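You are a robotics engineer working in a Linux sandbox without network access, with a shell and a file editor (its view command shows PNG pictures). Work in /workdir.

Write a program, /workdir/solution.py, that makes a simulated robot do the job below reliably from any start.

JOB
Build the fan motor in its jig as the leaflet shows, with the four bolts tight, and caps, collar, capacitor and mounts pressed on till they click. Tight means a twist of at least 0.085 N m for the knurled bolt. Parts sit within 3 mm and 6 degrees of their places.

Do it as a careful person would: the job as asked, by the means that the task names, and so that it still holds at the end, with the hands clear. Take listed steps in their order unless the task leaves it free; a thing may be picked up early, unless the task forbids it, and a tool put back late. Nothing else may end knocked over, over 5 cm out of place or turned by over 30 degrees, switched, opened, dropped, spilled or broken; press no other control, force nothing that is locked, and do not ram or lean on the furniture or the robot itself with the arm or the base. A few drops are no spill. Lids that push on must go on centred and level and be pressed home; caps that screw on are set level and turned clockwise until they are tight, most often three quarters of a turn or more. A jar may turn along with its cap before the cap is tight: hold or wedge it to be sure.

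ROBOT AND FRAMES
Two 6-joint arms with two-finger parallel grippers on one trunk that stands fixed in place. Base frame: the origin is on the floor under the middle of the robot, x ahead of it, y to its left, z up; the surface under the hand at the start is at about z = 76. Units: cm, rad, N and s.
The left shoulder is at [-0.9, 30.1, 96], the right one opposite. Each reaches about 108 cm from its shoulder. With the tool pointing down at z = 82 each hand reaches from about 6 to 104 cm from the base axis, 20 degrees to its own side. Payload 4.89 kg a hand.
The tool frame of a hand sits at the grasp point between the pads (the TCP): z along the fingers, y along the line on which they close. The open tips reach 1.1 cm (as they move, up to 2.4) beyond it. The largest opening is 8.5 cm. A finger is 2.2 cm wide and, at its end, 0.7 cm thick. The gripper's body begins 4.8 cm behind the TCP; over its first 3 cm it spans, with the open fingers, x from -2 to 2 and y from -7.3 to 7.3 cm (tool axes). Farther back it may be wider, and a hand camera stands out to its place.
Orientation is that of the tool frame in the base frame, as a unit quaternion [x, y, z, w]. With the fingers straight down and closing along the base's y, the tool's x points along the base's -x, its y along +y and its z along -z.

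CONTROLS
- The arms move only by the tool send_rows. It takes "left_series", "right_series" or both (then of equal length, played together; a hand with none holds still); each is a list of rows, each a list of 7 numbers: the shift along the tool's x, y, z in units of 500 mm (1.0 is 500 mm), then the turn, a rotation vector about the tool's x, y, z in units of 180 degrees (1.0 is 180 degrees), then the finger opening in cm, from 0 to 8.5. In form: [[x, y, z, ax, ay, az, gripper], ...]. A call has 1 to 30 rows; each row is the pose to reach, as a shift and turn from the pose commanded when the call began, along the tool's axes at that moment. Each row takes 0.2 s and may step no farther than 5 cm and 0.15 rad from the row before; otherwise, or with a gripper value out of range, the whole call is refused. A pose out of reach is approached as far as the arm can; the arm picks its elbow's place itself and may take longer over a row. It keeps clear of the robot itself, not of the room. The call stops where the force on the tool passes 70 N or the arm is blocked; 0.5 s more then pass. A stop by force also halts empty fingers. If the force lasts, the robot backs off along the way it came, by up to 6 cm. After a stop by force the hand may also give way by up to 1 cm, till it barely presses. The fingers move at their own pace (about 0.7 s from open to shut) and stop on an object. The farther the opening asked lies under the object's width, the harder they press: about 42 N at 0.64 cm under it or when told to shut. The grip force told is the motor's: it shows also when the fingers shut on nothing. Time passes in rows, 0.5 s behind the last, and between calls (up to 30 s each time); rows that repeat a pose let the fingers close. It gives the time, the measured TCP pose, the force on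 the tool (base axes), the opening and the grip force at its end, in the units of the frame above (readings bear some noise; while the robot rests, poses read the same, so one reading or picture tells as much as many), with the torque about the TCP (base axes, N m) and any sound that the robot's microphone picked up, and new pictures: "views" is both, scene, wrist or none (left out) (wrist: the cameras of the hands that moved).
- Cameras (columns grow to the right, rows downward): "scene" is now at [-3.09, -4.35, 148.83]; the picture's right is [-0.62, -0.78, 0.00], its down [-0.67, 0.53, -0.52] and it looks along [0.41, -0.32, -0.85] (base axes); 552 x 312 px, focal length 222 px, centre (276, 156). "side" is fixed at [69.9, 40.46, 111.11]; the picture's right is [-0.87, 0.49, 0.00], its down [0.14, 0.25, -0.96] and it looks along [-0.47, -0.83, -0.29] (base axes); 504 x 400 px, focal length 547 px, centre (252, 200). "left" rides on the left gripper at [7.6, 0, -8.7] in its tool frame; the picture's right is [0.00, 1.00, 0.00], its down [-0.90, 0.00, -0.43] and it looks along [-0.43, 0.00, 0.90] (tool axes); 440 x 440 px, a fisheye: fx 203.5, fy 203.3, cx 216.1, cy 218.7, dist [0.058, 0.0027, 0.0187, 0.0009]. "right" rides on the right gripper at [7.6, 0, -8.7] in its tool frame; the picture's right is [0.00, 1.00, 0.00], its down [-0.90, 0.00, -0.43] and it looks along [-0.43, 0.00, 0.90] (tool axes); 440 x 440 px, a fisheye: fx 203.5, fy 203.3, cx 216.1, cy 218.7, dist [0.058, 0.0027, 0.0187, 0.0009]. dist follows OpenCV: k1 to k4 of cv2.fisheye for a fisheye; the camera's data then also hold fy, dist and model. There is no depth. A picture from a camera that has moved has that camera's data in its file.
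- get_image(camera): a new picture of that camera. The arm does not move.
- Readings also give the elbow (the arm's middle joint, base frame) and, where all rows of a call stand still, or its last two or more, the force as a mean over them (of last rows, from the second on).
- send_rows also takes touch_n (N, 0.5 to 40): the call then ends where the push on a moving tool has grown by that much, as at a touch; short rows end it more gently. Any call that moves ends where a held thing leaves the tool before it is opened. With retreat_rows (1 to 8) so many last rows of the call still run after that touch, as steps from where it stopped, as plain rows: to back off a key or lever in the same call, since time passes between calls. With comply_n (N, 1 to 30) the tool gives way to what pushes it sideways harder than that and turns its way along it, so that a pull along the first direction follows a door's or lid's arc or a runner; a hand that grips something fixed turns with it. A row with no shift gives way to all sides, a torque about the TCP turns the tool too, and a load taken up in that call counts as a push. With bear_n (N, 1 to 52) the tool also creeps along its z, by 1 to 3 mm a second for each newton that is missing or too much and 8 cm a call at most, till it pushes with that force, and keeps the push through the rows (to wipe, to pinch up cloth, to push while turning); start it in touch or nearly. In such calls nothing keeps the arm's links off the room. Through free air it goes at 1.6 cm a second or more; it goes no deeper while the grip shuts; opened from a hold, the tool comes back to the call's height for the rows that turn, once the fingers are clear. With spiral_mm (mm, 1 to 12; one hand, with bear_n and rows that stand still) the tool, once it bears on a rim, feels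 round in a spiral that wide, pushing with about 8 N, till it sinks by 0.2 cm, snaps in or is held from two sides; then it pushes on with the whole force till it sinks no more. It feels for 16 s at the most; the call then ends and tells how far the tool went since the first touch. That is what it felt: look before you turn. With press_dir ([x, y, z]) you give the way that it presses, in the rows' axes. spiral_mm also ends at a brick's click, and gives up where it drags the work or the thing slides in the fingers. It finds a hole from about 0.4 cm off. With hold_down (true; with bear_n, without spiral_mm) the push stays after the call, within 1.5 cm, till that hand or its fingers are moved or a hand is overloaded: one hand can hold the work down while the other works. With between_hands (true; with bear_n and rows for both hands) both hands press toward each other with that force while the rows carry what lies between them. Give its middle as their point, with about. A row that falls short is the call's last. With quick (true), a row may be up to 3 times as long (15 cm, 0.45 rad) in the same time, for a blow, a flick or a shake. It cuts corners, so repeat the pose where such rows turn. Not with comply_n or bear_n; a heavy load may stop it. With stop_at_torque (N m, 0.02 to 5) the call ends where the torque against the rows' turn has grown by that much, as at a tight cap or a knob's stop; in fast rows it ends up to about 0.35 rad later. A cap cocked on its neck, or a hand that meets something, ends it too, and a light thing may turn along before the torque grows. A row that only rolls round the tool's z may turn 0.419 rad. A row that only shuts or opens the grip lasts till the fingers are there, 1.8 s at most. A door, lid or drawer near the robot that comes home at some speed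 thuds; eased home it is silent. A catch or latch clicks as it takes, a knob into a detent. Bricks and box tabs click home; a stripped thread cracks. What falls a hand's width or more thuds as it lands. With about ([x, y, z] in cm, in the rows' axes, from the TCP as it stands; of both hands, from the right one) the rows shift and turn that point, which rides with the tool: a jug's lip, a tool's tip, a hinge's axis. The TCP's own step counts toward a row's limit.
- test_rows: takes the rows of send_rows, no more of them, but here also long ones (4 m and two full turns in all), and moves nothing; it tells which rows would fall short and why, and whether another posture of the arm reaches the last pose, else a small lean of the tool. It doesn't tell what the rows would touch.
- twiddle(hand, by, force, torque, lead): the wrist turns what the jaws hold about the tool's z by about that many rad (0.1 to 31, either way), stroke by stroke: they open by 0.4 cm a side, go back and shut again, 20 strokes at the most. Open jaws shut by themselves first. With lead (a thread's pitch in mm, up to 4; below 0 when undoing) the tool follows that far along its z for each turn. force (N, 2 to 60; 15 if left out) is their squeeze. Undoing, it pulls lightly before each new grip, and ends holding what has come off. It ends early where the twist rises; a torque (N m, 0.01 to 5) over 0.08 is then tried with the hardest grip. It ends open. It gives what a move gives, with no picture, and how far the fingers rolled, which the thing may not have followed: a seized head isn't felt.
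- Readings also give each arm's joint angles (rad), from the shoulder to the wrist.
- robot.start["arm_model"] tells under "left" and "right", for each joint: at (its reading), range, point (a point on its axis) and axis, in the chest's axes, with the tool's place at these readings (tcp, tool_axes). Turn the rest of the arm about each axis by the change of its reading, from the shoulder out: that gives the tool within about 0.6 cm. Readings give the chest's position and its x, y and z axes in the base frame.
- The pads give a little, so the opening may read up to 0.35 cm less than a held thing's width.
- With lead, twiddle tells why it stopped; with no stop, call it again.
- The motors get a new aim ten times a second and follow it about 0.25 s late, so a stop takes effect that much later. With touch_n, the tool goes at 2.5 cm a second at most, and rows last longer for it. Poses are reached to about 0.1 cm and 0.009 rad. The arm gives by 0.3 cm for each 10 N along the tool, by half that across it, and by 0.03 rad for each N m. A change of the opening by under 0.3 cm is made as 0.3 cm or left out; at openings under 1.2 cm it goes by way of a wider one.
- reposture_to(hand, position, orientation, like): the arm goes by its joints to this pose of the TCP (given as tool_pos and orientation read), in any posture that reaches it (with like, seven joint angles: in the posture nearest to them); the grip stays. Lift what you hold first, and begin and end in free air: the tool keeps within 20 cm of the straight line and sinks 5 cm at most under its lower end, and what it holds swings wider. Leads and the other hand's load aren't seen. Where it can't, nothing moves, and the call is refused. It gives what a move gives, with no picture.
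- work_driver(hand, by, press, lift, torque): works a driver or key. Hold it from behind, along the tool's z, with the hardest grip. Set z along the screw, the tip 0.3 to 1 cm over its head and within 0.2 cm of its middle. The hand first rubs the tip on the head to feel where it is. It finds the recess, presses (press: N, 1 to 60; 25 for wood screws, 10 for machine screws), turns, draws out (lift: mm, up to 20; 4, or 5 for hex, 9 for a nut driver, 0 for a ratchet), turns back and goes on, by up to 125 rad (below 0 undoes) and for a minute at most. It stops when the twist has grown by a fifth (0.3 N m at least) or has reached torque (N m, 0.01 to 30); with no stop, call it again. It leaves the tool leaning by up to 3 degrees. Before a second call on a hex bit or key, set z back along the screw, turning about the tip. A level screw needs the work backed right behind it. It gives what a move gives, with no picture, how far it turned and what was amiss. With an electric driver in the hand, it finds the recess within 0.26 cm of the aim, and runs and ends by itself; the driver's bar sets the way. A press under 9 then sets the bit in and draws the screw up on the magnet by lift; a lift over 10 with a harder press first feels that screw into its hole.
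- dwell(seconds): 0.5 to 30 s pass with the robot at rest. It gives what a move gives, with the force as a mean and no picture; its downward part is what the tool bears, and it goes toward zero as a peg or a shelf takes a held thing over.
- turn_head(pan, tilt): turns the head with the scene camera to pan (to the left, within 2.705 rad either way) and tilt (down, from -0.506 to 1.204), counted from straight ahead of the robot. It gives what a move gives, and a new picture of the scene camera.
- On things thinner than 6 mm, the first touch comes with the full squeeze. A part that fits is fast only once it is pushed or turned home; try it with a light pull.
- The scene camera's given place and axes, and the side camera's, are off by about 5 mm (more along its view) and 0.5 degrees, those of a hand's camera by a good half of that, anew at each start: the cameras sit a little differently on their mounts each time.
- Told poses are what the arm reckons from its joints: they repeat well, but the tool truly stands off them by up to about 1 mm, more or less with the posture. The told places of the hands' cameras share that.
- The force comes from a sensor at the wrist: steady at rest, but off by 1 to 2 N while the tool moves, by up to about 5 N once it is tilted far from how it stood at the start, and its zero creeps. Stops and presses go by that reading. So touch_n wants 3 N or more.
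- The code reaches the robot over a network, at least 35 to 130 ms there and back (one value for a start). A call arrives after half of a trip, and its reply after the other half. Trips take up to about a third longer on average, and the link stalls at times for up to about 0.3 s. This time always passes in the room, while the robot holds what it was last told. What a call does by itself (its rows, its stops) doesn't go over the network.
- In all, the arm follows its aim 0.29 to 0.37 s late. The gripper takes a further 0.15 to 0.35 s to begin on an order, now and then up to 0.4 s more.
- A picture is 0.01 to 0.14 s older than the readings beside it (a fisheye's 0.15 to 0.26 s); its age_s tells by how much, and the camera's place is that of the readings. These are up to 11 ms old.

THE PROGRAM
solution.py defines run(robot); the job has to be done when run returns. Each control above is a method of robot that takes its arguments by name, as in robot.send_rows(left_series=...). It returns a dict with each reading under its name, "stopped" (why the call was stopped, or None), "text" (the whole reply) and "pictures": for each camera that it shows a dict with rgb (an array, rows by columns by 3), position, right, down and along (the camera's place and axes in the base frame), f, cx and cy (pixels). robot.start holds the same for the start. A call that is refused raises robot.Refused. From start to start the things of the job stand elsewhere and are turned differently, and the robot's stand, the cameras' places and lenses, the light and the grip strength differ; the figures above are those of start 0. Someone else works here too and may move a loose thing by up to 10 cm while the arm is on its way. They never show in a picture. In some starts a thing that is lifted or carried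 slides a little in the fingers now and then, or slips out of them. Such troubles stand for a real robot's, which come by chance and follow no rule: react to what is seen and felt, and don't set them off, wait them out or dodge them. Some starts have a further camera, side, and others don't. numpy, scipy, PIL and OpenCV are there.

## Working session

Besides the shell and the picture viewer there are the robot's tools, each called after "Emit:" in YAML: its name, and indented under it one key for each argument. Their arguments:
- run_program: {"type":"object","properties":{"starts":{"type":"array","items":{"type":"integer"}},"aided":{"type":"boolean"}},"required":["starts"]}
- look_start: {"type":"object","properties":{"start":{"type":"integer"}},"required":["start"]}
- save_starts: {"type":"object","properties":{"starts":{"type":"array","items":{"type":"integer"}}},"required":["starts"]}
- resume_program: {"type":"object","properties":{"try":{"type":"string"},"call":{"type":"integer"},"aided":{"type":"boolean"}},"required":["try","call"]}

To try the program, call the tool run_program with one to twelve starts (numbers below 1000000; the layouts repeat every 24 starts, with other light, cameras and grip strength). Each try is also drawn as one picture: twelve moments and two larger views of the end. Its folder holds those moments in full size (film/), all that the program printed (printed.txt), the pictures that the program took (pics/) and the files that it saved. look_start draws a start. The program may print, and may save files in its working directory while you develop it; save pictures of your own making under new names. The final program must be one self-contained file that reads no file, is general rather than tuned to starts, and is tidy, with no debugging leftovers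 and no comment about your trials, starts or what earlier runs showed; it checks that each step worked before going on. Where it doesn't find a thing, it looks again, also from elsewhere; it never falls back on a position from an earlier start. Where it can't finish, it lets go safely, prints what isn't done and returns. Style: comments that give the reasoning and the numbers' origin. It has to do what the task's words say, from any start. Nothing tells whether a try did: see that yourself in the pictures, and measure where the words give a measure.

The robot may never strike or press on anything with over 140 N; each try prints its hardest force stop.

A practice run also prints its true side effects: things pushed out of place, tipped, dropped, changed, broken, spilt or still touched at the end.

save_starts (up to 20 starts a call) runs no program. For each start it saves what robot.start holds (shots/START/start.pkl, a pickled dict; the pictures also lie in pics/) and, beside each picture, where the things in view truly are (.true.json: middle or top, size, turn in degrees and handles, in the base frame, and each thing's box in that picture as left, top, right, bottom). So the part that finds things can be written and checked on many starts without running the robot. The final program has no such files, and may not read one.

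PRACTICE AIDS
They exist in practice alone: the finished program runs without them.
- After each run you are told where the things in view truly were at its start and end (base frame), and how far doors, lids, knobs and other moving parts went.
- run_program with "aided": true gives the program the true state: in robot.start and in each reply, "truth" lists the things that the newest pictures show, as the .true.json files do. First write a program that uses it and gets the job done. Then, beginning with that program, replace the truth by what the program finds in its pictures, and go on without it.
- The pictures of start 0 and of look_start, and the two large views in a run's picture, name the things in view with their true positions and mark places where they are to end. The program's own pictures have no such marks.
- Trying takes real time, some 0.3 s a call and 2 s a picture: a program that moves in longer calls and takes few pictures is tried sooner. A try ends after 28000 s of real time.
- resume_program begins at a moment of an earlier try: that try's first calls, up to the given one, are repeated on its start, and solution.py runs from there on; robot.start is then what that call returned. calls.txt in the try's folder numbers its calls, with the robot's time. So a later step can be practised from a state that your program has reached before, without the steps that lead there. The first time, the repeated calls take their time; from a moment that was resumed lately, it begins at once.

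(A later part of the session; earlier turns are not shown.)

View /workdir/runs/044_start314/film.png

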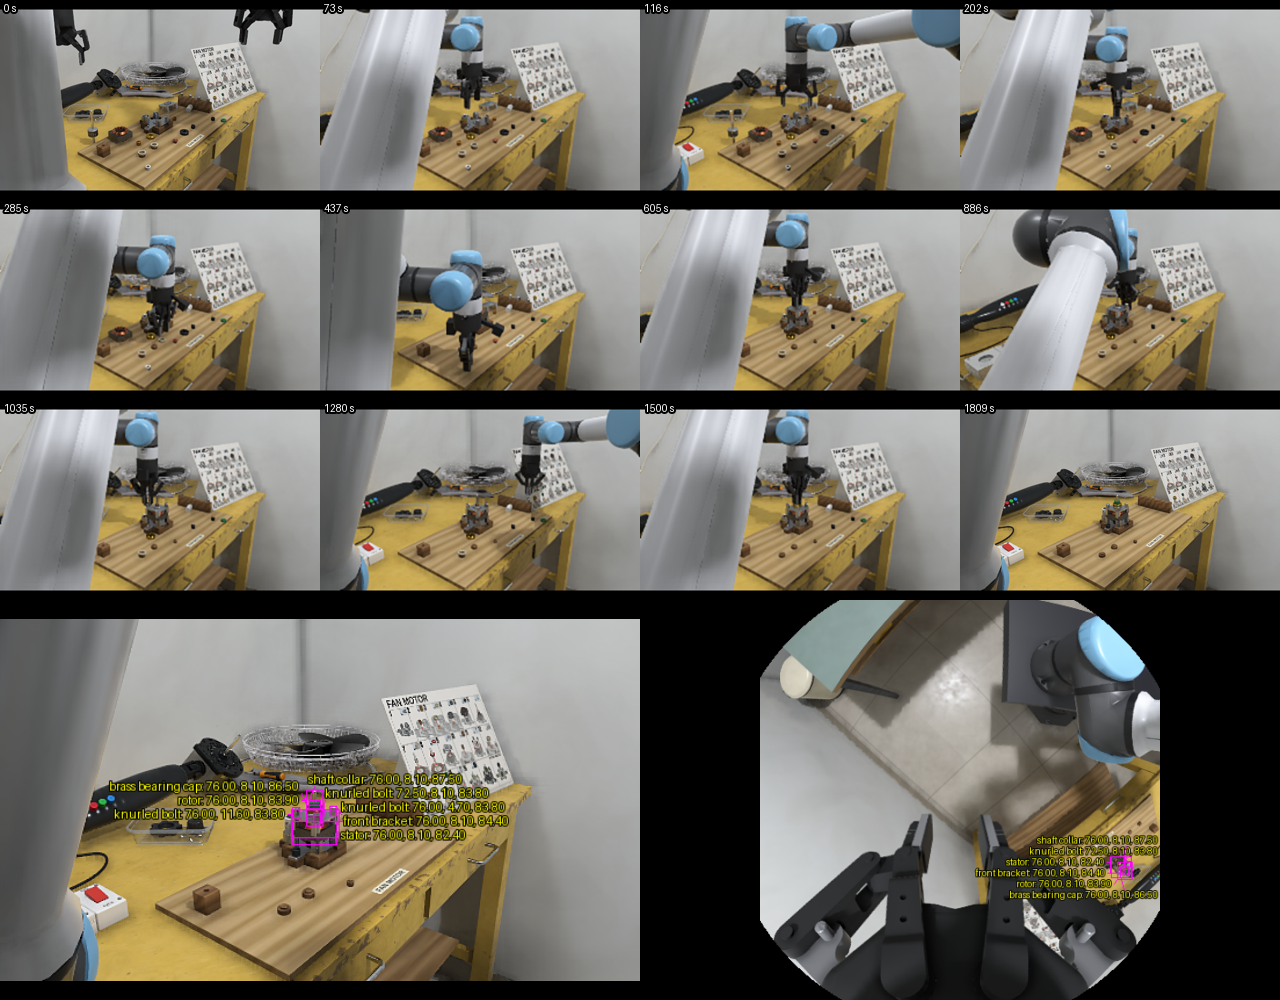

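Emit:
run_program:
  starts: [300,301,302,303,304,305,306,307,308,309,310,311]

```text
start 300: the program ran to its end; ended at 1578 s after 679 calls; force stops 0; side effects: none; picture: runs/045_start300/film.png
truly, at the start (base frame, cm): sleeve bearing middle [69.2, 12.6, 77.9], turned -140.0 degrees; felt ring middle [61.2, 11.0, 78.3], turned -45.0 degrees; stator middle [60.1, 35.0, 78.5], turned 145.0 degrees; rotor middle [68.4, 28.5, 83.5], turned -164.0 degrees; nylon spacer middle [62.4, 14.9, 77.7], turned -20.0 degrees; fibre washer middle [63.6, 3.6, 78.1], turned -45.0 degrees; front bracket middle [88.4, 0.0, 78.7], turned -45.0 degrees; sleeve bearing middle [60.3, 22.9, 77.9], turned -11.0 degrees; felt ring middle [56.9, 15.2, 78.3], turned -45.0 degrees; black bearing cap middle [52.7, 25.4, 77.7], turned 155.0 degrees; knurled bolt middle [88.2, -15.7, 80.3], turned -45.0 degrees; knurled bolt middle [91.4, -12.5, 80.3], turned -45.0 degrees; knurled bolt middle [94.6, -9.3, 80.3], turned -45.0 degrees; knurled bolt middle [97.8, -6.1, 80.3], turned -45.0 degrees; brass bearing cap middle [77.9, -6.3, 77.7], turned 0.0 degrees; shaft collar middle [66.6, 16.9, 77.6], turned -42.0 degrees
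truly, at the end (base frame, cm): sleeve bearing middle [75.9, 8.3, 79.9], turned -35.0 degrees; felt ring middle [75.8, 8.3, 80.1], turned -43.0 degrees; stator middle [75.8, 8.3, 82.4], turned 135.0 degrees; rotor middle [75.9, 8.2, 83.9], turned 148.0 degrees; nylon spacer middle [75.9, 8.2, 84.2], turned 8.0 degrees; fibre washer middle [75.8, 8.2, 84.8], turned -77.0 degrees; front bracket middle [75.8, 8.2, 84.4], turned -135.0 degrees; sleeve bearing middle [75.9, 8.2, 86.1], turned 77.0 degrees; felt ring middle [75.9, 8.2, 86.3], turned -74.0 degrees; black bearing cap middle [75.8, 8.3, 80.3], turned 110.0 degrees; knurled bolt middle [79.3, 8.3, 83.8], turned -41.0 degrees; knurled bolt middle [75.9, 11.7, 83.8], turned -95.0 degrees; knurled bolt middle [75.8, 4.8, 83.8], turned 17.0 degrees; knurled bolt middle [72.4, 8.3, 83.8], turned -81.0 degrees; brass bearing cap middle [75.8, 8.2, 86.5], turned 41.0 degrees; shaft collar middle [75.9, 8.2, 87.5], turned -28.0 degrees
The board has shifted by 0.2 cm.
Trying again: stopped in row 3 (left hand): the held thing left the tool; the commanded pose is now the measured one.
Trying again: stopped in row 2 (left hand): the held thing left the tool; the commanded pose is now the measured one.
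The fan motor is built.

start 301: the program ran to its end; ended at 1547 s after 608 calls; force stops 0; side effects: none; picture: runs/045_start301/film.png
truly, at the start (base frame, cm): sleeve bearing middle [61.6, 26.1, 77.9], turned 139.0 degrees; felt ring middle [64.7, 14.5, 78.3], turned -45.0 degrees; stator middle [59.7, 36.1, 78.3], turned 7.0 degrees; rotor middle [67.9, 30.5, 83.5], turned 132.0 degrees; nylon spacer middle [52.3, 13.2, 77.7], turned 88.0 degrees; fibre washer middle [67.2, 7.1, 78.1], turned -45.0 degrees; front bracket middle [71.4, 22.9, 78.7], turned 12.0 degrees; sleeve bearing middle [61.9, 1.4, 76.7], turned 116.0 degrees; felt ring middle [60.5, 18.7, 78.3], turned -45.0 degrees; black bearing cap middle [45.3, 20.6, 77.1], turned 70.0 degrees; knurled bolt middle [91.7, -12.2, 80.3], turned -45.0 degrees; knurled bolt middle [94.9, -9.0, 80.3], turned -45.0 degrees; knurled bolt middle [98.1, -5.8, 80.3], turned -45.0 degrees; knurled bolt middle [101.3, -2.7, 80.3], turned -45.0 degrees; brass bearing cap middle [72.1, 12.9, 77.7], turned -45.0 degrees; shaft collar middle [68.4, 1.4, 77.6], turned 98.0 degrees
truly, at the end (base frame, cm): sleeve bearing middle [79.6, 11.6, 86.1], turned 155.0 degrees; felt ring middle [79.6, 11.6, 80.1], turned -30.0 degrees; stator middle [79.6, 11.6, 82.4], turned 135.0 degrees; rotor middle [79.6, 11.6, 83.9], turned 133.0 degrees; nylon spacer middle [79.6, 11.6, 84.2], turned 74.0 degrees; fibre washer middle [79.6, 11.6, 84.8], turned -60.0 degrees; front bracket middle [79.6, 11.6, 84.4], turned 45.0 degrees; sleeve bearing middle [79.6, 11.6, 79.9], turned 177.0 degrees; felt ring middle [79.6, 11.6, 86.3], turned -71.0 degrees; black bearing cap middle [79.6, 11.7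, 80.3], turned 49.0 degrees; knurled bolt middle [83.0, 11.7, 83.8], turned -44.0 degrees; knurled bolt middle [79.5, 15.1, 83.8], turned 29.0 degrees; knurled bolt middle [79.6, 8.2, 83.8], turned 63.0 degrees; knurled bolt middle [76.1, 11.7, 83.8], turned -63.0 degrees; brass bearing cap middle [79.6, 11.6, 86.5], turned 180.0 degrees; shaft collar middle [79.6, 11.6, 87.5], turned 113.0 degrees
The fan motor is built.

start 302: the program ran to its end; ended at 1546 s after 611 calls; force stops 0; side effects: none; picture: runs/045_start302/film.png
truly, at the start (base frame, cm): sleeve bearing middle [69.3, -7.1, 77.9], turned -39.0 degrees; felt ring middle [76.0, 14.5, 78.3], turned -90.0 degrees; stator middle [93.2, 25.9, 78.9], turned 91.0 degrees; rotor middle [87.0, 31.7, 82.3], turned 85.0 degrees; nylon spacer middle [67.6, 26.1, 77.7], turned -110.0 degrees; fibre washer middle [72.5, 7.5, 78.1], turned -90.0 degrees; front bracket middle [91.8, -11.9, 78.7], turned -92.0 degrees; sleeve bearing middle [69.3, 8.9, 77.9], turned 149.0 degrees; felt ring middle [76.0, 20.5, 78.3], turned -90.0 degrees; black bearing cap middle [73.6, 29.2, 77.7], turned -13.0 degrees; knurled bolt middle [76.2, -23.5, 80.3], turned -90.0 degrees; knurled bolt middle [80.7, -23.5, 80.3], turned -90.0 degrees; knurled bolt middle [85.2, -23.5, 80.3], turned -90.0 degrees; knurled bolt middle [89.7, -23.5, 80.3], turned -90.0 degrees; brass bearing cap middle [68.5, 15.7, 77.7], turned 31.0 degrees; shaft collar middle [80.5, -17.0, 77.6], turned -15.0 degrees
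truly, at the end (base frame, cm): sleeve bearing middle [84.5, 1.9, 86.1], turned -46.0 degrees; felt ring middle [84.5, 1.9, 80.1], turned -109.0 degrees; stator middle [84.5, 2.0, 82.4], turned 90.0 degrees; rotor middle [84.5, 1.9, 83.9], turned 90.0 degrees; nylon spacer middle [84.6, 2.0, 84.2], turned 102.0 degrees; fibre washer middle [84.6, 2.0, 84.8], turned -157.0 degrees; front bracket middle [84.5, 2.0, 84.4], turned -1.0 degrees; sleeve bearing middle [84.5, 1.9, 79.9], turned 119.0 degrees; felt ring middle [84.5, 2.0, 86.3], turned -54.0 degrees; black bearing cap middle [84.5, 2.0, 80.3], turned -43.0 degrees; knurled bolt middle [86.9, -0.5, 83.8], turned -89.0 degrees; knurled bolt middle [86.9, 4.4, 83.8], turned 144.0 degrees; knurled bolt middle [82.0, -0.4, 83.8], turned 174.0 degrees; knurled bolt middle [82.0, 4.5, 83.8], turned -16.0 degrees; brass bearing cap middle [84.5, 2.0, 86.5], turned -13.0 degrees; shaft collar middle [84.5, 1.9, 87.5], turned -13.0 degrees
Trying again: stopped in row 4 (left hand): the held thing left the tool; the commanded pose is now the measured one.
The fan motor is built.

start 303: the program ran to its end; ended at 1500 s after 687 calls; force stops 0; side effects: none; picture: runs/045_start303/film.png
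truly, at the start (base frame, cm): sleeve bearing middle [76.6, -7.4, 77.9], turned -76.0 degrees; felt ring middle [54.1, 18.0, 78.3], turned -45.0 degrees; stator middle [63.8, 31.8, 78.9], turned -166.0 degrees; rotor middle [47.0, 39.0, 82.3], turned 65.0 degrees; nylon spacer middle [60.9, 0.9, 77.7], turned 71.0 degrees; fibre washer middle [56.6, 10.6, 78.1], turned -45.0 degrees; front bracket middle [86.1, 5.9, 78.7], turned -100.0 degrees; sleeve bearing middle [37.5, 20.8, 77.9], turned -77.0 degrees; felt ring middle [49.9, 22.3, 78.3], turned -45.0 degrees; black bearing cap middle [42.6, 31.8, 77.2], turned -94.0 degrees; knurled bolt middle [81.1, -8.7, 80.3], turned -45.0 degrees; knurled bolt middle [84.3, -5.5, 80.3], turned -45.0 degrees; knurled bolt middle [87.5, -2.3, 80.3], turned -45.0 degrees; knurled bolt middle [90.7, 0.9, 80.3], turned -45.0 degrees; brass bearing cap middle [47.3, 11.0, 77.7], turned -8.0 degrees; shaft collar middle [53.0, 5.3, 77.6], turned -91.0 degrees
truly, at the end (base frame, cm): sleeve bearing middle [69.0, 15.2, 79.9], turned -151.0 degrees; felt ring middle [68.9, 15.2, 80.1], turned -28.0 degrees; stator middle [68.9, 15.2, 82.4], turned 135.0 degrees; rotor middle [69.0, 15.2, 83.9], turned 65.0 degrees; nylon spacer middle [69.0, 15.2, 84.2], turned 101.0 degrees; fibre washer middle [68.9, 15.2, 84.8], turned -45.0 degrees; front bracket middle [69.0, 15.1, 84.4], turned -135.0 degrees; sleeve bearing middle [69.0, 15.2, 86.1], turned -92.0 degrees; felt ring middle [69.0, 15.1, 86.3], turned -75.0 degrees; black bearing cap middle [68.9, 15.2, 80.3], turned 179.0 degrees; knurled bolt middle [72.4, 15.2, 83.8], turned -62.0 degrees; knurled bolt middle [68.9, 18.7, 83.8], turned -82.0 degrees; knurled bolt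 middle [68.9, 11.7, 83.8], turned -82.0 degrees; knurled bolt middle [65.5, 15.2, 83.8], turned -68.0 degrees; brass bearing cap middle [69.0, 15.1, 86.5], turned -7.0 degrees; shaft collar middle [69.0, 15.2, 87.5], turned -106.0 degrees
Trying again: stopped in row 2 (left hand): the held thing left the tool; the commanded pose is now the measured one.
Trying again: stopped in row 2 (left hand): the held thing left the tool; the commanded pose is now the measured one.
Trying again: stopped in row 2 (left hand): the held thing left the tool; the commanded pose is now the measured one.
The fan motor is built.

start 304: the program ran to its end; ended at 1263 s after 530 calls; force stops 0; side effects: none; picture: runs/045_start304/film.png
truly, at the start (base frame, cm): sleeve bearing middle [40.8, 25.5, 76.7], turned -12.0 degrees; felt ring middle [54.1, 11.0, 78.3], turned -45.0 degrees; stator middle [64.8, 23.1, 78.9], turned 162.0 degrees; rotor middle [59.4, 29.3, 83.5], turned 41.0 degrees; nylon spacer middle [52.3, 0.0, 77.7], turned 125.0 degrees; fibre washer middle [56.6, 3.6, 78.1], turned -45.0 degrees; front bracket middle [83.0, 2.7, 78.7], turned 91.0 degrees; sleeve bearing middle [70.6, -0.4, 77.9], turned -60.0 degrees; felt ring middle [49.8, 15.2, 78.3], turned -45.0 degrees; black bearing cap middle [44.6, 7.3, 77.7], turned -77.0 degrees; knurled bolt middle [81.1, -15.7, 80.3], turned -45.0 degrees; knurled bolt middle [84.3, -12.5, 80.3], turned -45.0 degrees; knurled bolt middle [87.5, -9.3, 80.3], turned -45.0 degrees; knurled bolt middle [90.7, -6.2, 80.3], turned -45.0 degrees; brass bearing cap middle [75.3, -19.7, 77.7], turned -10.0 degrees; shaft collar middle [57.9, -3.7, 77.6], turned -81.0 degrees
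truly, at the end (base frame, cm): sleeve bearing middle [69.0, 8.2, 86.1], turned -11.0 degrees; felt ring middle [69.0, 8.2, 80.1], turned -33.0 degrees; stator middle [69.0, 8.2, 82.4], turned 135.0 degrees; rotor middle [69.0, 8.2, 83.9], turned -5.0 degrees; nylon spacer middle [69.0, 8.1, 84.2], turned 110.0 degrees; fibre washer middle [69.0, 8.1, 84.8], turned -60.0 degrees; front bracket middle [68.9, 8.2, 84.4], turned 45.0 degrees; sleeve bearing middle [69.0, 8.2, 79.9], turned -45.0 degrees; felt ring middle [69.0, 8.1, 86.3], turned -35.0 degrees; black bearing cap middle [69.0, 8.2, 80.3], turned -122.0 degrees; knurled bolt middle [72.4, 8.1, 83.8], turned 40.0 degrees; knurled bolt middle [69.0, 11.6, 83.8], turned -26.0 degrees; knurled bolt middle [68.9, 4.7, 83.8], turned -51.0 degrees; knurled bolt middle [65.5, 8.2, 83.8], turned 120.0 degrees; brass bearing cap middle [68.9, 8.2, 86.5], turned 65.0 degrees; shaft collar middle [69.0, 8.2, 87.5], turned -68.0 degrees
The fan motor is built.

start 305: the program ran to its end; ended at 1464 s after 587 calls; force stops 0; side effects: none; picture: runs/045_start305/film.png
truly, at the start (base frame, cm): sleeve bearing middle [41.2, 24.4, 76.7], turned 45.0 degrees; felt ring middle [61.2, 18.1, 78.3], turned -45.0 degrees; stator middle [70.7, 32.1, 78.9], turned 39.0 degrees; rotor middle [55.0, 41.2, 82.3], turned 59.0 degrees; nylon spacer middle [67.4, 21.4, 77.7], turned 172.0 degrees; fibre washer middle [63.6, 10.6, 78.1], turned -45.0 degrees; front bracket middle [90.2, 5.0, 78.7], turned -85.0 degrees; sleeve bearing middle [61.9, 30.1, 77.9], turned -165.0 degrees; felt ring middle [56.9, 22.3, 78.3], turned -45.0 degrees; black bearing cap middle [51.7, 17.2, 77.7], turned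 98.0 degrees; knurled bolt middle [88.2, -8.6, 80.3], turned -45.0 degrees; knurled bolt middle [91.4, -5.4, 80.3], turned -45.0 degrees; knurled bolt middle [94.6, -2.3, 80.3], turned -45.0 degrees; knurled bolt middle [97.8, 0.9, 80.3], turned -45.0 degrees; brass bearing cap middle [84.5, -2.3, 77.7], turned 166.0 degrees; shaft collar middle [85.5, -13.0, 77.6], turned 32.0 degrees
truly, at the end (base frame, cm): sleeve bearing middle [76.1, 15.2, 86.1], turned -55.0 degrees; felt ring middle [76.1, 15.2, 80.1], turned -61.0 degrees; stator middle [76.0, 15.2, 82.4], turned 45.0 degrees; rotor middle [76.1, 15.2, 83.9], turned 59.0 degrees; nylon spacer middle [76.1, 15.2, 84.2], turned 159.0 degrees; fibre washer middle [76.1, 15.2, 84.8], turned -60.0 degrees; front bracket middle [76.0, 15.2, 84.4], turned -136.0 degrees; sleeve bearing middle [76.1, 15.2, 79.9], turned 179.0 degrees; felt ring middle [76.1, 15.2, 86.3], turned -72.0 degrees; black bearing cap middle [76.0, 15.2, 80.3], turned 82.0 degrees; knurled bolt middle [79.5, 15.2, 83.8], turned -11.0 degrees; knurled bolt middle [76.1, 18.7, 83.8], turned -80.0 degrees; knurled bolt middle [76.0, 11.8, 83.8], turned -95.0 degrees; knurled bolt middle [72.6, 15.3, 83.8], turned -68.0 degrees; brass bearing cap middle [76.0, 15.2, 86.5], turned 166.0 degrees; shaft collar middle [76.1, 15.2, 87.5], turned 62.0 degrees
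The fan motor is built.

start 306: the program ran to its end; ended at 1531 s after 648 calls; force stops 0; side effects: none; picture: runs/045_start306/film.png
truly, at the start (base frame, cm): sleeve bearing middle [49.7, 13.2, 77.9], turned -115.0 degrees; felt ring middle [50.6, 7.4, 78.3], turned -45.0 degrees; stator middle [53.9, 26.3, 78.9], turned 98.0 degrees; rotor middle [48.2, 32.5, 82.3], turned 76.0 degrees; nylon spacer middle [55.6, 15.2, 77.7], turned 104.0 degrees; fibre washer middle [53.0, 0.0, 78.1], turned -45.0 degrees; front bracket middle [61.9, 18.3, 78.7], turned 114.0 degrees; sleeve bearing middle [53.5, -5.4, 77.9], turned 123.0 degrees; felt ring middle [46.3, 11.7, 78.3], turned -45.0 degrees; black bearing cap middle [38.1, 15.9, 77.7], turned 168.0 degrees; knurled bolt middle [77.6, -19.3, 80.3], turned -45.0 degrees; knurled bolt middle [80.8, -16.1, 80.3], turned -45.0 degrees; knurled bolt middle [84.0, -12.9, 80.3], turned -45.0 degrees; knurled bolt middle [87.2, -9.7, 80.3], turned -45.0 degrees; brass bearing cap middle [67.5, -9.1, 77.7], turned -116.0 degrees; shaft collar middle [61.6, -18.9, 77.1], turned -16.0 degrees
truly, at the end (base frame, cm): sleeve bearing middle [64.7, 4.6, 86.1], turned -89.0 degrees; felt ring middle [64.7, 4.5, 80.1], turned -68.0 degrees; stator middle [64.7, 4.5, 82.4], turned -134.0 degrees; rotor middle [64.7, 4.6, 83.9], turned 16.0 degrees; nylon spacer middle [64.7, 4.6, 84.2], turned 89.0 degrees; fibre washer middle [64.7, 4.5, 84.8], turned -29.0 degrees; front bracket middle [64.6, 4.6, 84.4], turned -134.0 degrees; sleeve bearing middle [64.7, 4.6, 79.9], turned 138.0 degrees; felt ring middle [64.6, 4.6, 86.3], turned -45.0 degrees; black bearing cap middle [64.7, 4.6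, 80.3], turned 124.0 degrees; knurled bolt middle [68.1, 4.6, 83.8], turned 36.0 degrees; knurled bolt middle [64.6, 8.0, 83.8], turned -19.0 degrees; knurled bolt middle [64.7, 1.1, 83.8], turned -55.0 degrees; knurled bolt middle [61.2, 4.5, 83.8], turned 8.0 degrees; brass bearing cap middle [64.6, 4.6, 86.5], turned -115.0 degrees; shaft collar middle [64.7, 4.6, 87.5], turned 33.0 degrees
Not set aside there: the stator does not go down to its place.
Trying again: the stator does not go down to its place.
The board has shifted by 0.7 cm.
Trying again: the stator is no longer where it was seen.
The fan motor is built.

start 307: the program ran to its end; ended at 1665 s after 669 calls; force stops 0; side effects: none; picture: runs/045_start307/film.png
truly, at the start (base frame, cm): sleeve bearing middle [59.0, -10.3, 77.9], turned 103.0 degrees; felt ring middle [50.6, 7.4, 78.3], turned -45.0 degrees; stator middle [59.8, 23.5, 78.9], turned -61.0 degrees; rotor middle [51.6, 30.7, 83.5], turned -104.0 degrees; nylon spacer middle [44.0, 7.4, 77.7], turned -44.0 degrees; fibre washer middle [53.0, 0.0, 78.1], turned -45.0 degrees; front bracket middle [76.2, -0.4, 78.7], turned -42.0 degrees; sleeve bearing middle [54.8, 4.2, 77.9], turned 20.0 degrees; felt ring middle [46.3, 11.7, 78.3], turned -45.0 degrees; black bearing cap middle [53.5, 14.9, 77.7], turned -169.0 degrees; knurled bolt middle [77.6, -19.2, 80.3], turned -45.0 degrees; knurled bolt middle [80.8, -16.1, 80.3], turned -45.0 degrees; knurled bolt middle [84.0, -12.9, 80.3], turned -45.0 degrees; knurled bolt middle [87.2, -9.7, 80.3], turned -45.0 degrees; brass bearing cap middle [68.7, -8.1, 77.7], turned -9.0 degrees; shaft collar middle [60.2, -1.1, 77.6], turned -59.0 degrees
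truly, at the end (base frame, cm): sleeve bearing middle [65.4, 4.6, 86.1], turned 132.0 degrees; felt ring middle [65.4, 4.6, 80.1], turned -77.0 degrees; stator middle [65.4, 4.6, 82.4], turned -46.0 degrees; rotor middle [65.4, 4.6, 83.9], turned -150.0 degrees; nylon spacer middle [65.4, 4.6, 84.2], turned -45.0 degrees; fibre washer middle [65.5, 4.7, 84.8], turned -61.0 degrees; front bracket middle [65.4, 4.6, 84.4], turned -46.0 degrees; sleeve bearing middle [65.4, 4.6, 79.9], turned 19.0 degrees; felt ring middle [46.3, 11.7, 78.3], turned -45.0 degrees; black bearing cap middle [65.4, 4.6, 80.3], turned -140.0 degrees; knurled bolt middle [61.9, 4.7, 83.8], turned -5.0 degrees; knurled bolt middle [65.4, 8.1, 83.8], turned -21.0 degrees; knurled bolt middle [65.4, 1.2, 83.8], turned -59.0 degrees; knurled bolt middle [70.7, 0.9, 79.9], turned -122.0 degrees; brass bearing cap middle [68.7, -8.1, 77.7], turned -9.0 degrees; shaft collar middle [60.2, -1.1, 77.6], turned -59.0 degrees
Trying again: stopped in row 7 (right hand): the held thing left the tool; the commanded pose is now the measured one.
Trying again: the bolt is not to be seen.
The right hand cannot look there: no free route
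Trying again: the bolt is not to be seen.
Trying again: the bolt is not to be seen.
The right hand cannot look there: no free route
Trying again: the bolt is not to be seen.
Stopped: the bolt is not to be seen.
Not fitted: bolt, felt ring, brass cap, collar, capacitor, rubber mount, rubber mount.

start 308: the program ran to its end; ended at 1628 s after 665 calls; force stops 0; side effects: none; picture: runs/045_start308/film.png
truly, at the start (base frame, cm): sleeve bearing middle [58.9, 16.2, 77.9], turned -21.0 degrees; felt ring middle [64.7, 7.5, 78.3], turned -45.0 degrees; stator middle [61.1, 31.3, 77.9], turned -83.0 degrees; rotor middle [76.1, 22.2, 82.3], turned -62.0 degrees; nylon spacer middle [54.9, 15.4, 77.7], turned 73.0 degrees; fibre washer middle [67.2, 0.0, 78.1], turned -45.0 degrees; front bracket middle [97.1, -1.0, 78.2], turned 129.0 degrees; sleeve bearing middle [59.2, 20.5, 77.9], turned 159.0 degrees; felt ring middle [60.5, 11.7, 78.3], turned -45.0 degrees; black bearing cap middle [52.9, 4.3, 77.4], turned 125.0 degrees; knurled bolt middle [91.8, -19.2, 80.3], turned -45.0 degrees; knurled bolt middle [94.9, -16.0, 80.3], turned -45.0 degrees; knurled bolt middle [98.1, -12.9, 80.3], turned -45.0 degrees; brass bearing cap middle [70.8, 6.3, 77.7], turned 13.0 degrees; shaft collar middle [81.5, -3.0, 77.6], turned 178.0 degrees; round capacitor middle [66.1, -5.0, 78.4], turned 97.0 degrees
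truly, at the end (base frame, cm): sleeve bearing middle [79.6, 4.6, 79.9], turned -51.0 degrees; felt ring middle [79.6, 4.6, 80.1], turned -14.0 degrees; stator middle [79.6, 4.6, 82.4], turned -45.0 degrees; rotor middle [79.6, 4.6, 83.9], turned -92.0 degrees; front bracket middle [79.6, 4.6, 84.4], turned -134.0 degrees; felt ring middle [79.6, 4.6, 86.3], turned -75.0 degrees; black bearing cap middle [79.5, 4.6, 80.3], turned 141.0 degrees; brass bearing cap middle [79.6, 4.6, 86.5], turned -77.0 degrees; shaft collar middle [79.6, 4.6, 87.5], turned -47.0 degrees; round capacitor middle [83.6, 8.7, 81.4], turned 12.0 degrees; rubber mount middle [75.7, 8.4, 79.9], turned -66.0 degrees
truly, parts that move: left table drawer slides from 0 (shut) to 340 (open) mm: 0 at the start, 0 to 0 on the way, 0 at the end; socket switch turns from -12 (shut) to 12 (open) degrees: -12 at the start, -12 to -12 on the way, -12 at the end; right table drawer slides from 0 (shut) to 340 (open) mm: 0 at the start, 0 to 0 on the way, 0 at the end
Trying again: the fingers met something on their way to the front bracket.
The fan motor is built.

start 309: the program ran to its end; ended at 1578 s after 655 calls; force stops 0; side effects: none; picture: runs/045_start309/film.png
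truly, at the start (base frame, cm): sleeve bearing middle [65.5, 20.2, 77.9], turned -72.0 degrees; felt ring middle [61.2, 18.0, 78.3], turned -45.0 degrees; stator middle [70.0, 26.0, 78.9], turned 44.0 degrees; rotor middle [75.0, 43.9, 77.6], turned 129.0 degrees; nylon spacer middle [53.5, 12.2, 77.7], turned -159.0 degrees; fibre washer middle [63.6, 10.6, 78.1], turned -45.0 degrees; front bracket middle [90.9, 5.9, 78.7], turned -126.0 degrees; sleeve bearing middle [58.5, 28.0, 77.9], turned -89.0 degrees; felt ring middle [56.9, 22.3, 78.3], turned -45.0 degrees; black bearing cap middle [42.6, 23.5, 77.3], turned 49.0 degrees; knurled bolt middle [88.2, -8.7, 80.3], turned -45.0 degrees; knurled bolt middle [91.4, -5.5, 80.3], turned -45.0 degrees; knurled bolt middle [94.6, -2.3, 80.3], turned -45.0 degrees; knurled bolt middle [97.8, 0.9, 80.3], turned -45.0 degrees; brass bearing cap middle [71.3, -3.7, 77.7], turned 180.0 degrees; shaft collar middle [74.7, -9.0, 77.6], turned -43.0 degrees
truly, at the end (base frame, cm): sleeve bearing middle [76.1, 15.2, 79.9], turned -56.0 degrees; felt ring middle [76.0, 15.2, 80.1], turned -63.0 degrees; stator middle [76.0, 15.2, 82.4], turned -136.0 degrees; rotor middle [76.0, 15.2, 83.9], turned -168.0 degrees; fibre washer middle [76.1, 15.2, 84.8], turned -61.0 degrees; front bracket middle [76.0, 15.2, 84.4], turned -45.0 degrees; felt ring middle [76.0, 15.2, 86.3], turned -74.0 degrees; black bearing cap middle [76.0, 15.2, 80.3], turned 37.0 degrees; knurled bolt middle [79.5, 15.2, 83.8], turned -9.0 degrees; knurled bolt middle [76.0, 18.7, 83.8], turned -86.0 degrees; knurled bolt middle [76.0, 11.7, 83.8], turned -100.0 degrees; knurled bolt middle [72.5, 15.2, 83.8], turned -63.0 degrees; brass bearing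 cap middle [76.0, 15.2, 86.5], turned -179.0 degrees; shaft collar middle [76.0, 15.2, 87.5], turned -13.0 degrees; round capacitor middle [80.1, 19.3, 81.4], turned -111.0 degrees; rubber mount middle [79.8, 11.3, 79.9], turned -38.0 degrees
Trying again: stopped in row 1 (left hand): the held thing left the tool; the commanded pose is now the measured one.
Trying again: the stator is no longer where it was seen.
The fan motor is built.

start 310: the program ran to its end; ended at 1490 s after 604 calls; force stops 0; side effects: none; picture: runs/045_start310/film.png
truly, at the start (base frame, cm): sleeve bearing middle [66.1, 13.8, 77.9], turned 100.0 degrees; felt ring middle [61.2, 11.0, 78.3], turned -45.0 degrees; stator middle [68.6, 27.3, 78.9], turned 118.0 degrees; rotor middle [60.0, 32.5, 83.5], turned -159.0 degrees; nylon spacer middle [53.5, 28.5, 76.5], turned -49.0 degrees; fibre washer middle [63.6, 3.5, 78.1], turned -45.0 degrees; front bracket middle [88.4, 0.0, 78.7], turned -45.0 degrees; sleeve bearing middle [72.2, -0.2, 77.9], turned -168.0 degrees; felt ring middle [56.9, 15.2, 78.3], turned -45.0 degrees; black bearing cap middle [49.1, 23.2, 77.3], turned -83.0 degrees; knurled bolt middle [88.2, -15.7, 80.3], turned -45.0 degrees; knurled bolt middle [91.4, -12.6, 80.3], turned -45.0 degrees; knurled bolt middle [94.6, -9.4, 80.3], turned -45.0 degrees; knurled bolt middle [97.8, -6.2, 80.3], turned -45.0 degrees; brass bearing cap middle [79.1, -13.7, 77.7], turned 48.0 degrees; shaft collar middle [73.1, -12.4, 77.6], turned 55.0 degrees
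truly, at the end (base frame, cm): sleeve bearing middle [76.0, 8.1, 86.1], turned 117.0 degrees; felt ring middle [76.0, 8.1, 80.1], turned -57.0 degrees; stator middle [76.0, 8.1, 82.4], turned 135.0 degrees; rotor middle [76.0, 8.1, 83.9], turned 156.0 degrees; nylon spacer middle [76.0, 8.1, 84.2], turned -19.0 degrees; fibre washer middle [76.0, 8.1, 84.8], turned -30.0 degrees; front bracket middle [76.0, 8.1, 84.4], turned -135.0 degrees; sleeve bearing middle [76.0, 8.1, 79.9], turned -138.0 degrees; felt ring middle [76.0, 8.1, 86.3], turned -34.0 degrees; black bearing cap middle [76.0, 8.1, 80.3], turned -74.0 degrees; knurled bolt middle [79.5, 8.1, 83.8], turned -43.0 degrees; knurled bolt middle [76.0, 11.6, 83.8], turned -97.0 degrees; knurled bolt middle [76.0, 4.6, 83.8], turned 19.0 degrees; knurled bolt middle [72.5, 8.1, 83.8], turned -82.0 degrees; brass bearing cap middle [76.0, 8.1, 86.5], turned 63.0 degrees; shaft collar middle [76.0, 8.1, 87.5], turned 84.0 degrees
The fan motor is built.

start 311: the program ran to its end; ended at 1564 s after 673 calls; force stops 0; side effects: none; picture: runs/045_start311/film.png
truly, at the start (base frame, cm): sleeve bearing middle [54.4, 23.7, 77.9], turned 45.0 degrees; felt ring middle [54.1, 11.0, 78.3], turned -45.0 degrees; stator middle [50.8, 36.7, 77.7], turned -30.0 degrees; rotor middle [69.6, 35.2, 77.7], turned -43.0 degrees; nylon spacer middle [58.5, -0.7, 77.7], turned 4.0 degrees; fibre washer middle [56.6, 3.6, 78.1], turned -45.0 degrees; front bracket middle [83.7, 1.5, 78.7], turned 34.0 degrees; sleeve bearing middle [51.8, 20.1, 77.9], turned -136.0 degrees; felt ring middle [49.8, 15.2, 78.3], turned -45.0 degrees; black bearing cap middle [41.6, 23.7, 77.2], turned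 -2.0 degrees; knurled bolt middle [81.1, -15.7, 80.3], turned -45.0 degrees; knurled bolt middle [84.3, -12.5, 80.3], turned -45.0 degrees; knurled bolt middle [87.5, -9.3, 80.3], turned -45.0 degrees; knurled bolt middle [90.7, -6.2, 80.3], turned -45.0 degrees; brass bearing cap middle [69.5, -6.0, 77.7], turned -128.0 degrees; shaft collar middle [77.0, -19.4, 77.6], turned 165.0 degrees
truly, at the end (base frame, cm): sleeve bearing middle [69.0, 8.3, 86.1], turned 0.0 degrees; felt ring middle [69.0, 8.2, 80.1], turned -25.0 degrees; stator middle [69.0, 8.2, 82.4], turned 45.0 degrees; rotor middle [69.0, 8.3, 83.9], turned -38.0 degrees; nylon spacer middle [69.0, 8.3, 84.2], turned -11.0 degrees; fibre washer middle [69.0, 8.3, 84.8], turned -26.0 degrees; front bracket middle [68.9, 8.2, 84.4], turned 44.0 degrees; sleeve bearing middle [69.0, 8.2, 79.9], turned -121.0 degrees; felt ring middle [69.0, 8.2, 86.3], turned -73.0 degrees; black bearing cap middle [69.0, 8.2, 80.3], turned -16.0 degrees; knurled bolt middle [72.4, 8.2, 83.8], turned -84.0 degrees; knurled bolt middle [69.0, 11.7, 83.8], turned -80.0 degrees; knurled bolt middle [68.9, 4.7, 83.8], turned -81.0 degrees; knurled bolt middle [65.5, 8.2, 83.8], turned 122.0 degrees; brass bearing cap middle [68.9, 8.2, 86.5], turned -128.0 degrees; shaft collar middle [69.0, 8.3, 87.5], turned -150.0 degrees
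Trying again: the sleeve bearing has moved.
Trying again: the sleeve bearing is no longer where it was seen.
The fan motor is built.
```

View /workdir/runs/045_start307/film.png

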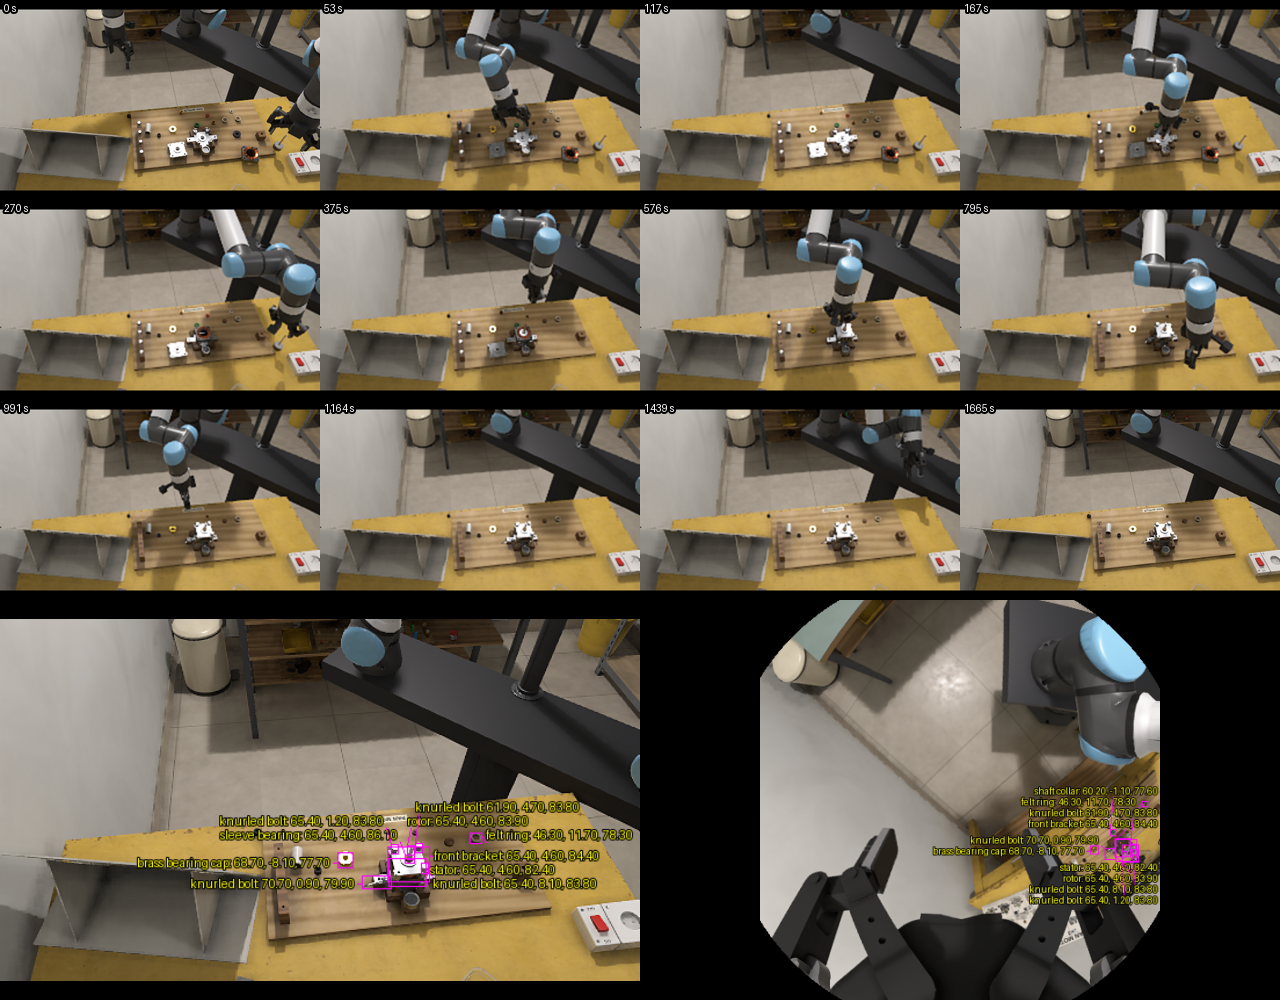

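```bash
cd /workdir && md5sum solution.py && ls runs/045_start307 && ls runs/045_start307/pics | grep png | tail -80 | tr '\n' ' ' && echo && cat runs/045_start307/printed.txt && grep -n "left the tool" runs/045_start307/calls.txt | cut -c1-200; wc -l runs/045_start307/calls.txt; ls src tools; wc -l src/*
```

```text
94f37bb7f612557465acd015e471f015  solution.py
calls.txt
film
film.png
pics
printed.txt
solution.py
554_right.png 556_right.png 558_right.png 561_right.png 563_right.png 565_right.png 567_right.png 569_right.png 571_right.png 573_right.png 575_right.png 577_right.png 579_right.png 581_right.png 584_right.png 586_right.png 588_right.png 590_right.png 592_right.png 594_right.png 596_right.png 598_right.png 600_right.png 602_right.png 604_right.png 606_right.png 608_right.png 610_right.png 613_right.png 616_right.png 618_right.png 620_right.png 622_right.png 624_right.png 626_right.png 628_right.png 630_right.png 632_right.png 634_right.png 636_right.png 638_right.png 641_right.png 644_right.png 648_left.png 652_right.png 654_right.png 657_right.png 659_right.png 661_right.png 663_right.png 665_right.png 667_right.png 669_right.png 673_right.png 675_right.png 677_right.png 679_right.png 681_right.png 683_right.png 685_right.png 687_right.png 689_right.png 691_right.png 693_right.png 695_right.png 697_right.png 700_right.png 702_right.png 704_right.png 706_right.png 708_right.png 710_right.png 713_right.png 715_right.png 717_right.png 719_right.png 721_right.png 723_right.png 725_right.png 728_right.png 
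Trying again: stopped in row 7 (right hand): the held thing left the tool; the commanded pose is now the measured one.
Trying again: the bolt is not to be seen.
The right hand cannot look there: no free route
Trying again: the bolt is not to be seen.
Trying again: the bolt is not to be seen.
The right hand cannot look there: no free route
Trying again: the bolt is not to be seen.
Stopped: the bolt is not to be seen.
Not fitted: bolt, felt ring, brass cap, collar, capacitor, rubber mount, rubber mount.
669 runs/045_start307/calls.txt
src:
10_base.py
20_arm.py
30_view.py
40_outline.py
45_parts.py
50_look.py
55_seats.py
60_plan.py
70_bench.py
80_job.py

tools:
C
L
S
__pycache__
aid.py
ba.py
build.py
cam.py
data.py
dev.py
drops.py
ed.py
exp.py
inh.py
lay.py
meas.py
mk.sh
mont.py
mot.py
offs.py
recensus.py
rl.py
sol.py
stress.py
sum.py
tilts.py
tplan.py
trep.py
truth0.py
tsurvey.py
   172 src/10_base.py
   348 src/20_arm.py
   110 src/30_view.py
   137 src/40_outline.py
   296 src/45_parts.py
    75 src/50_look.py
   121 src/55_seats.py
   225 src/60_plan.py
   187 src/70_bench.py
   407 src/80_job.py
  2078 total
```

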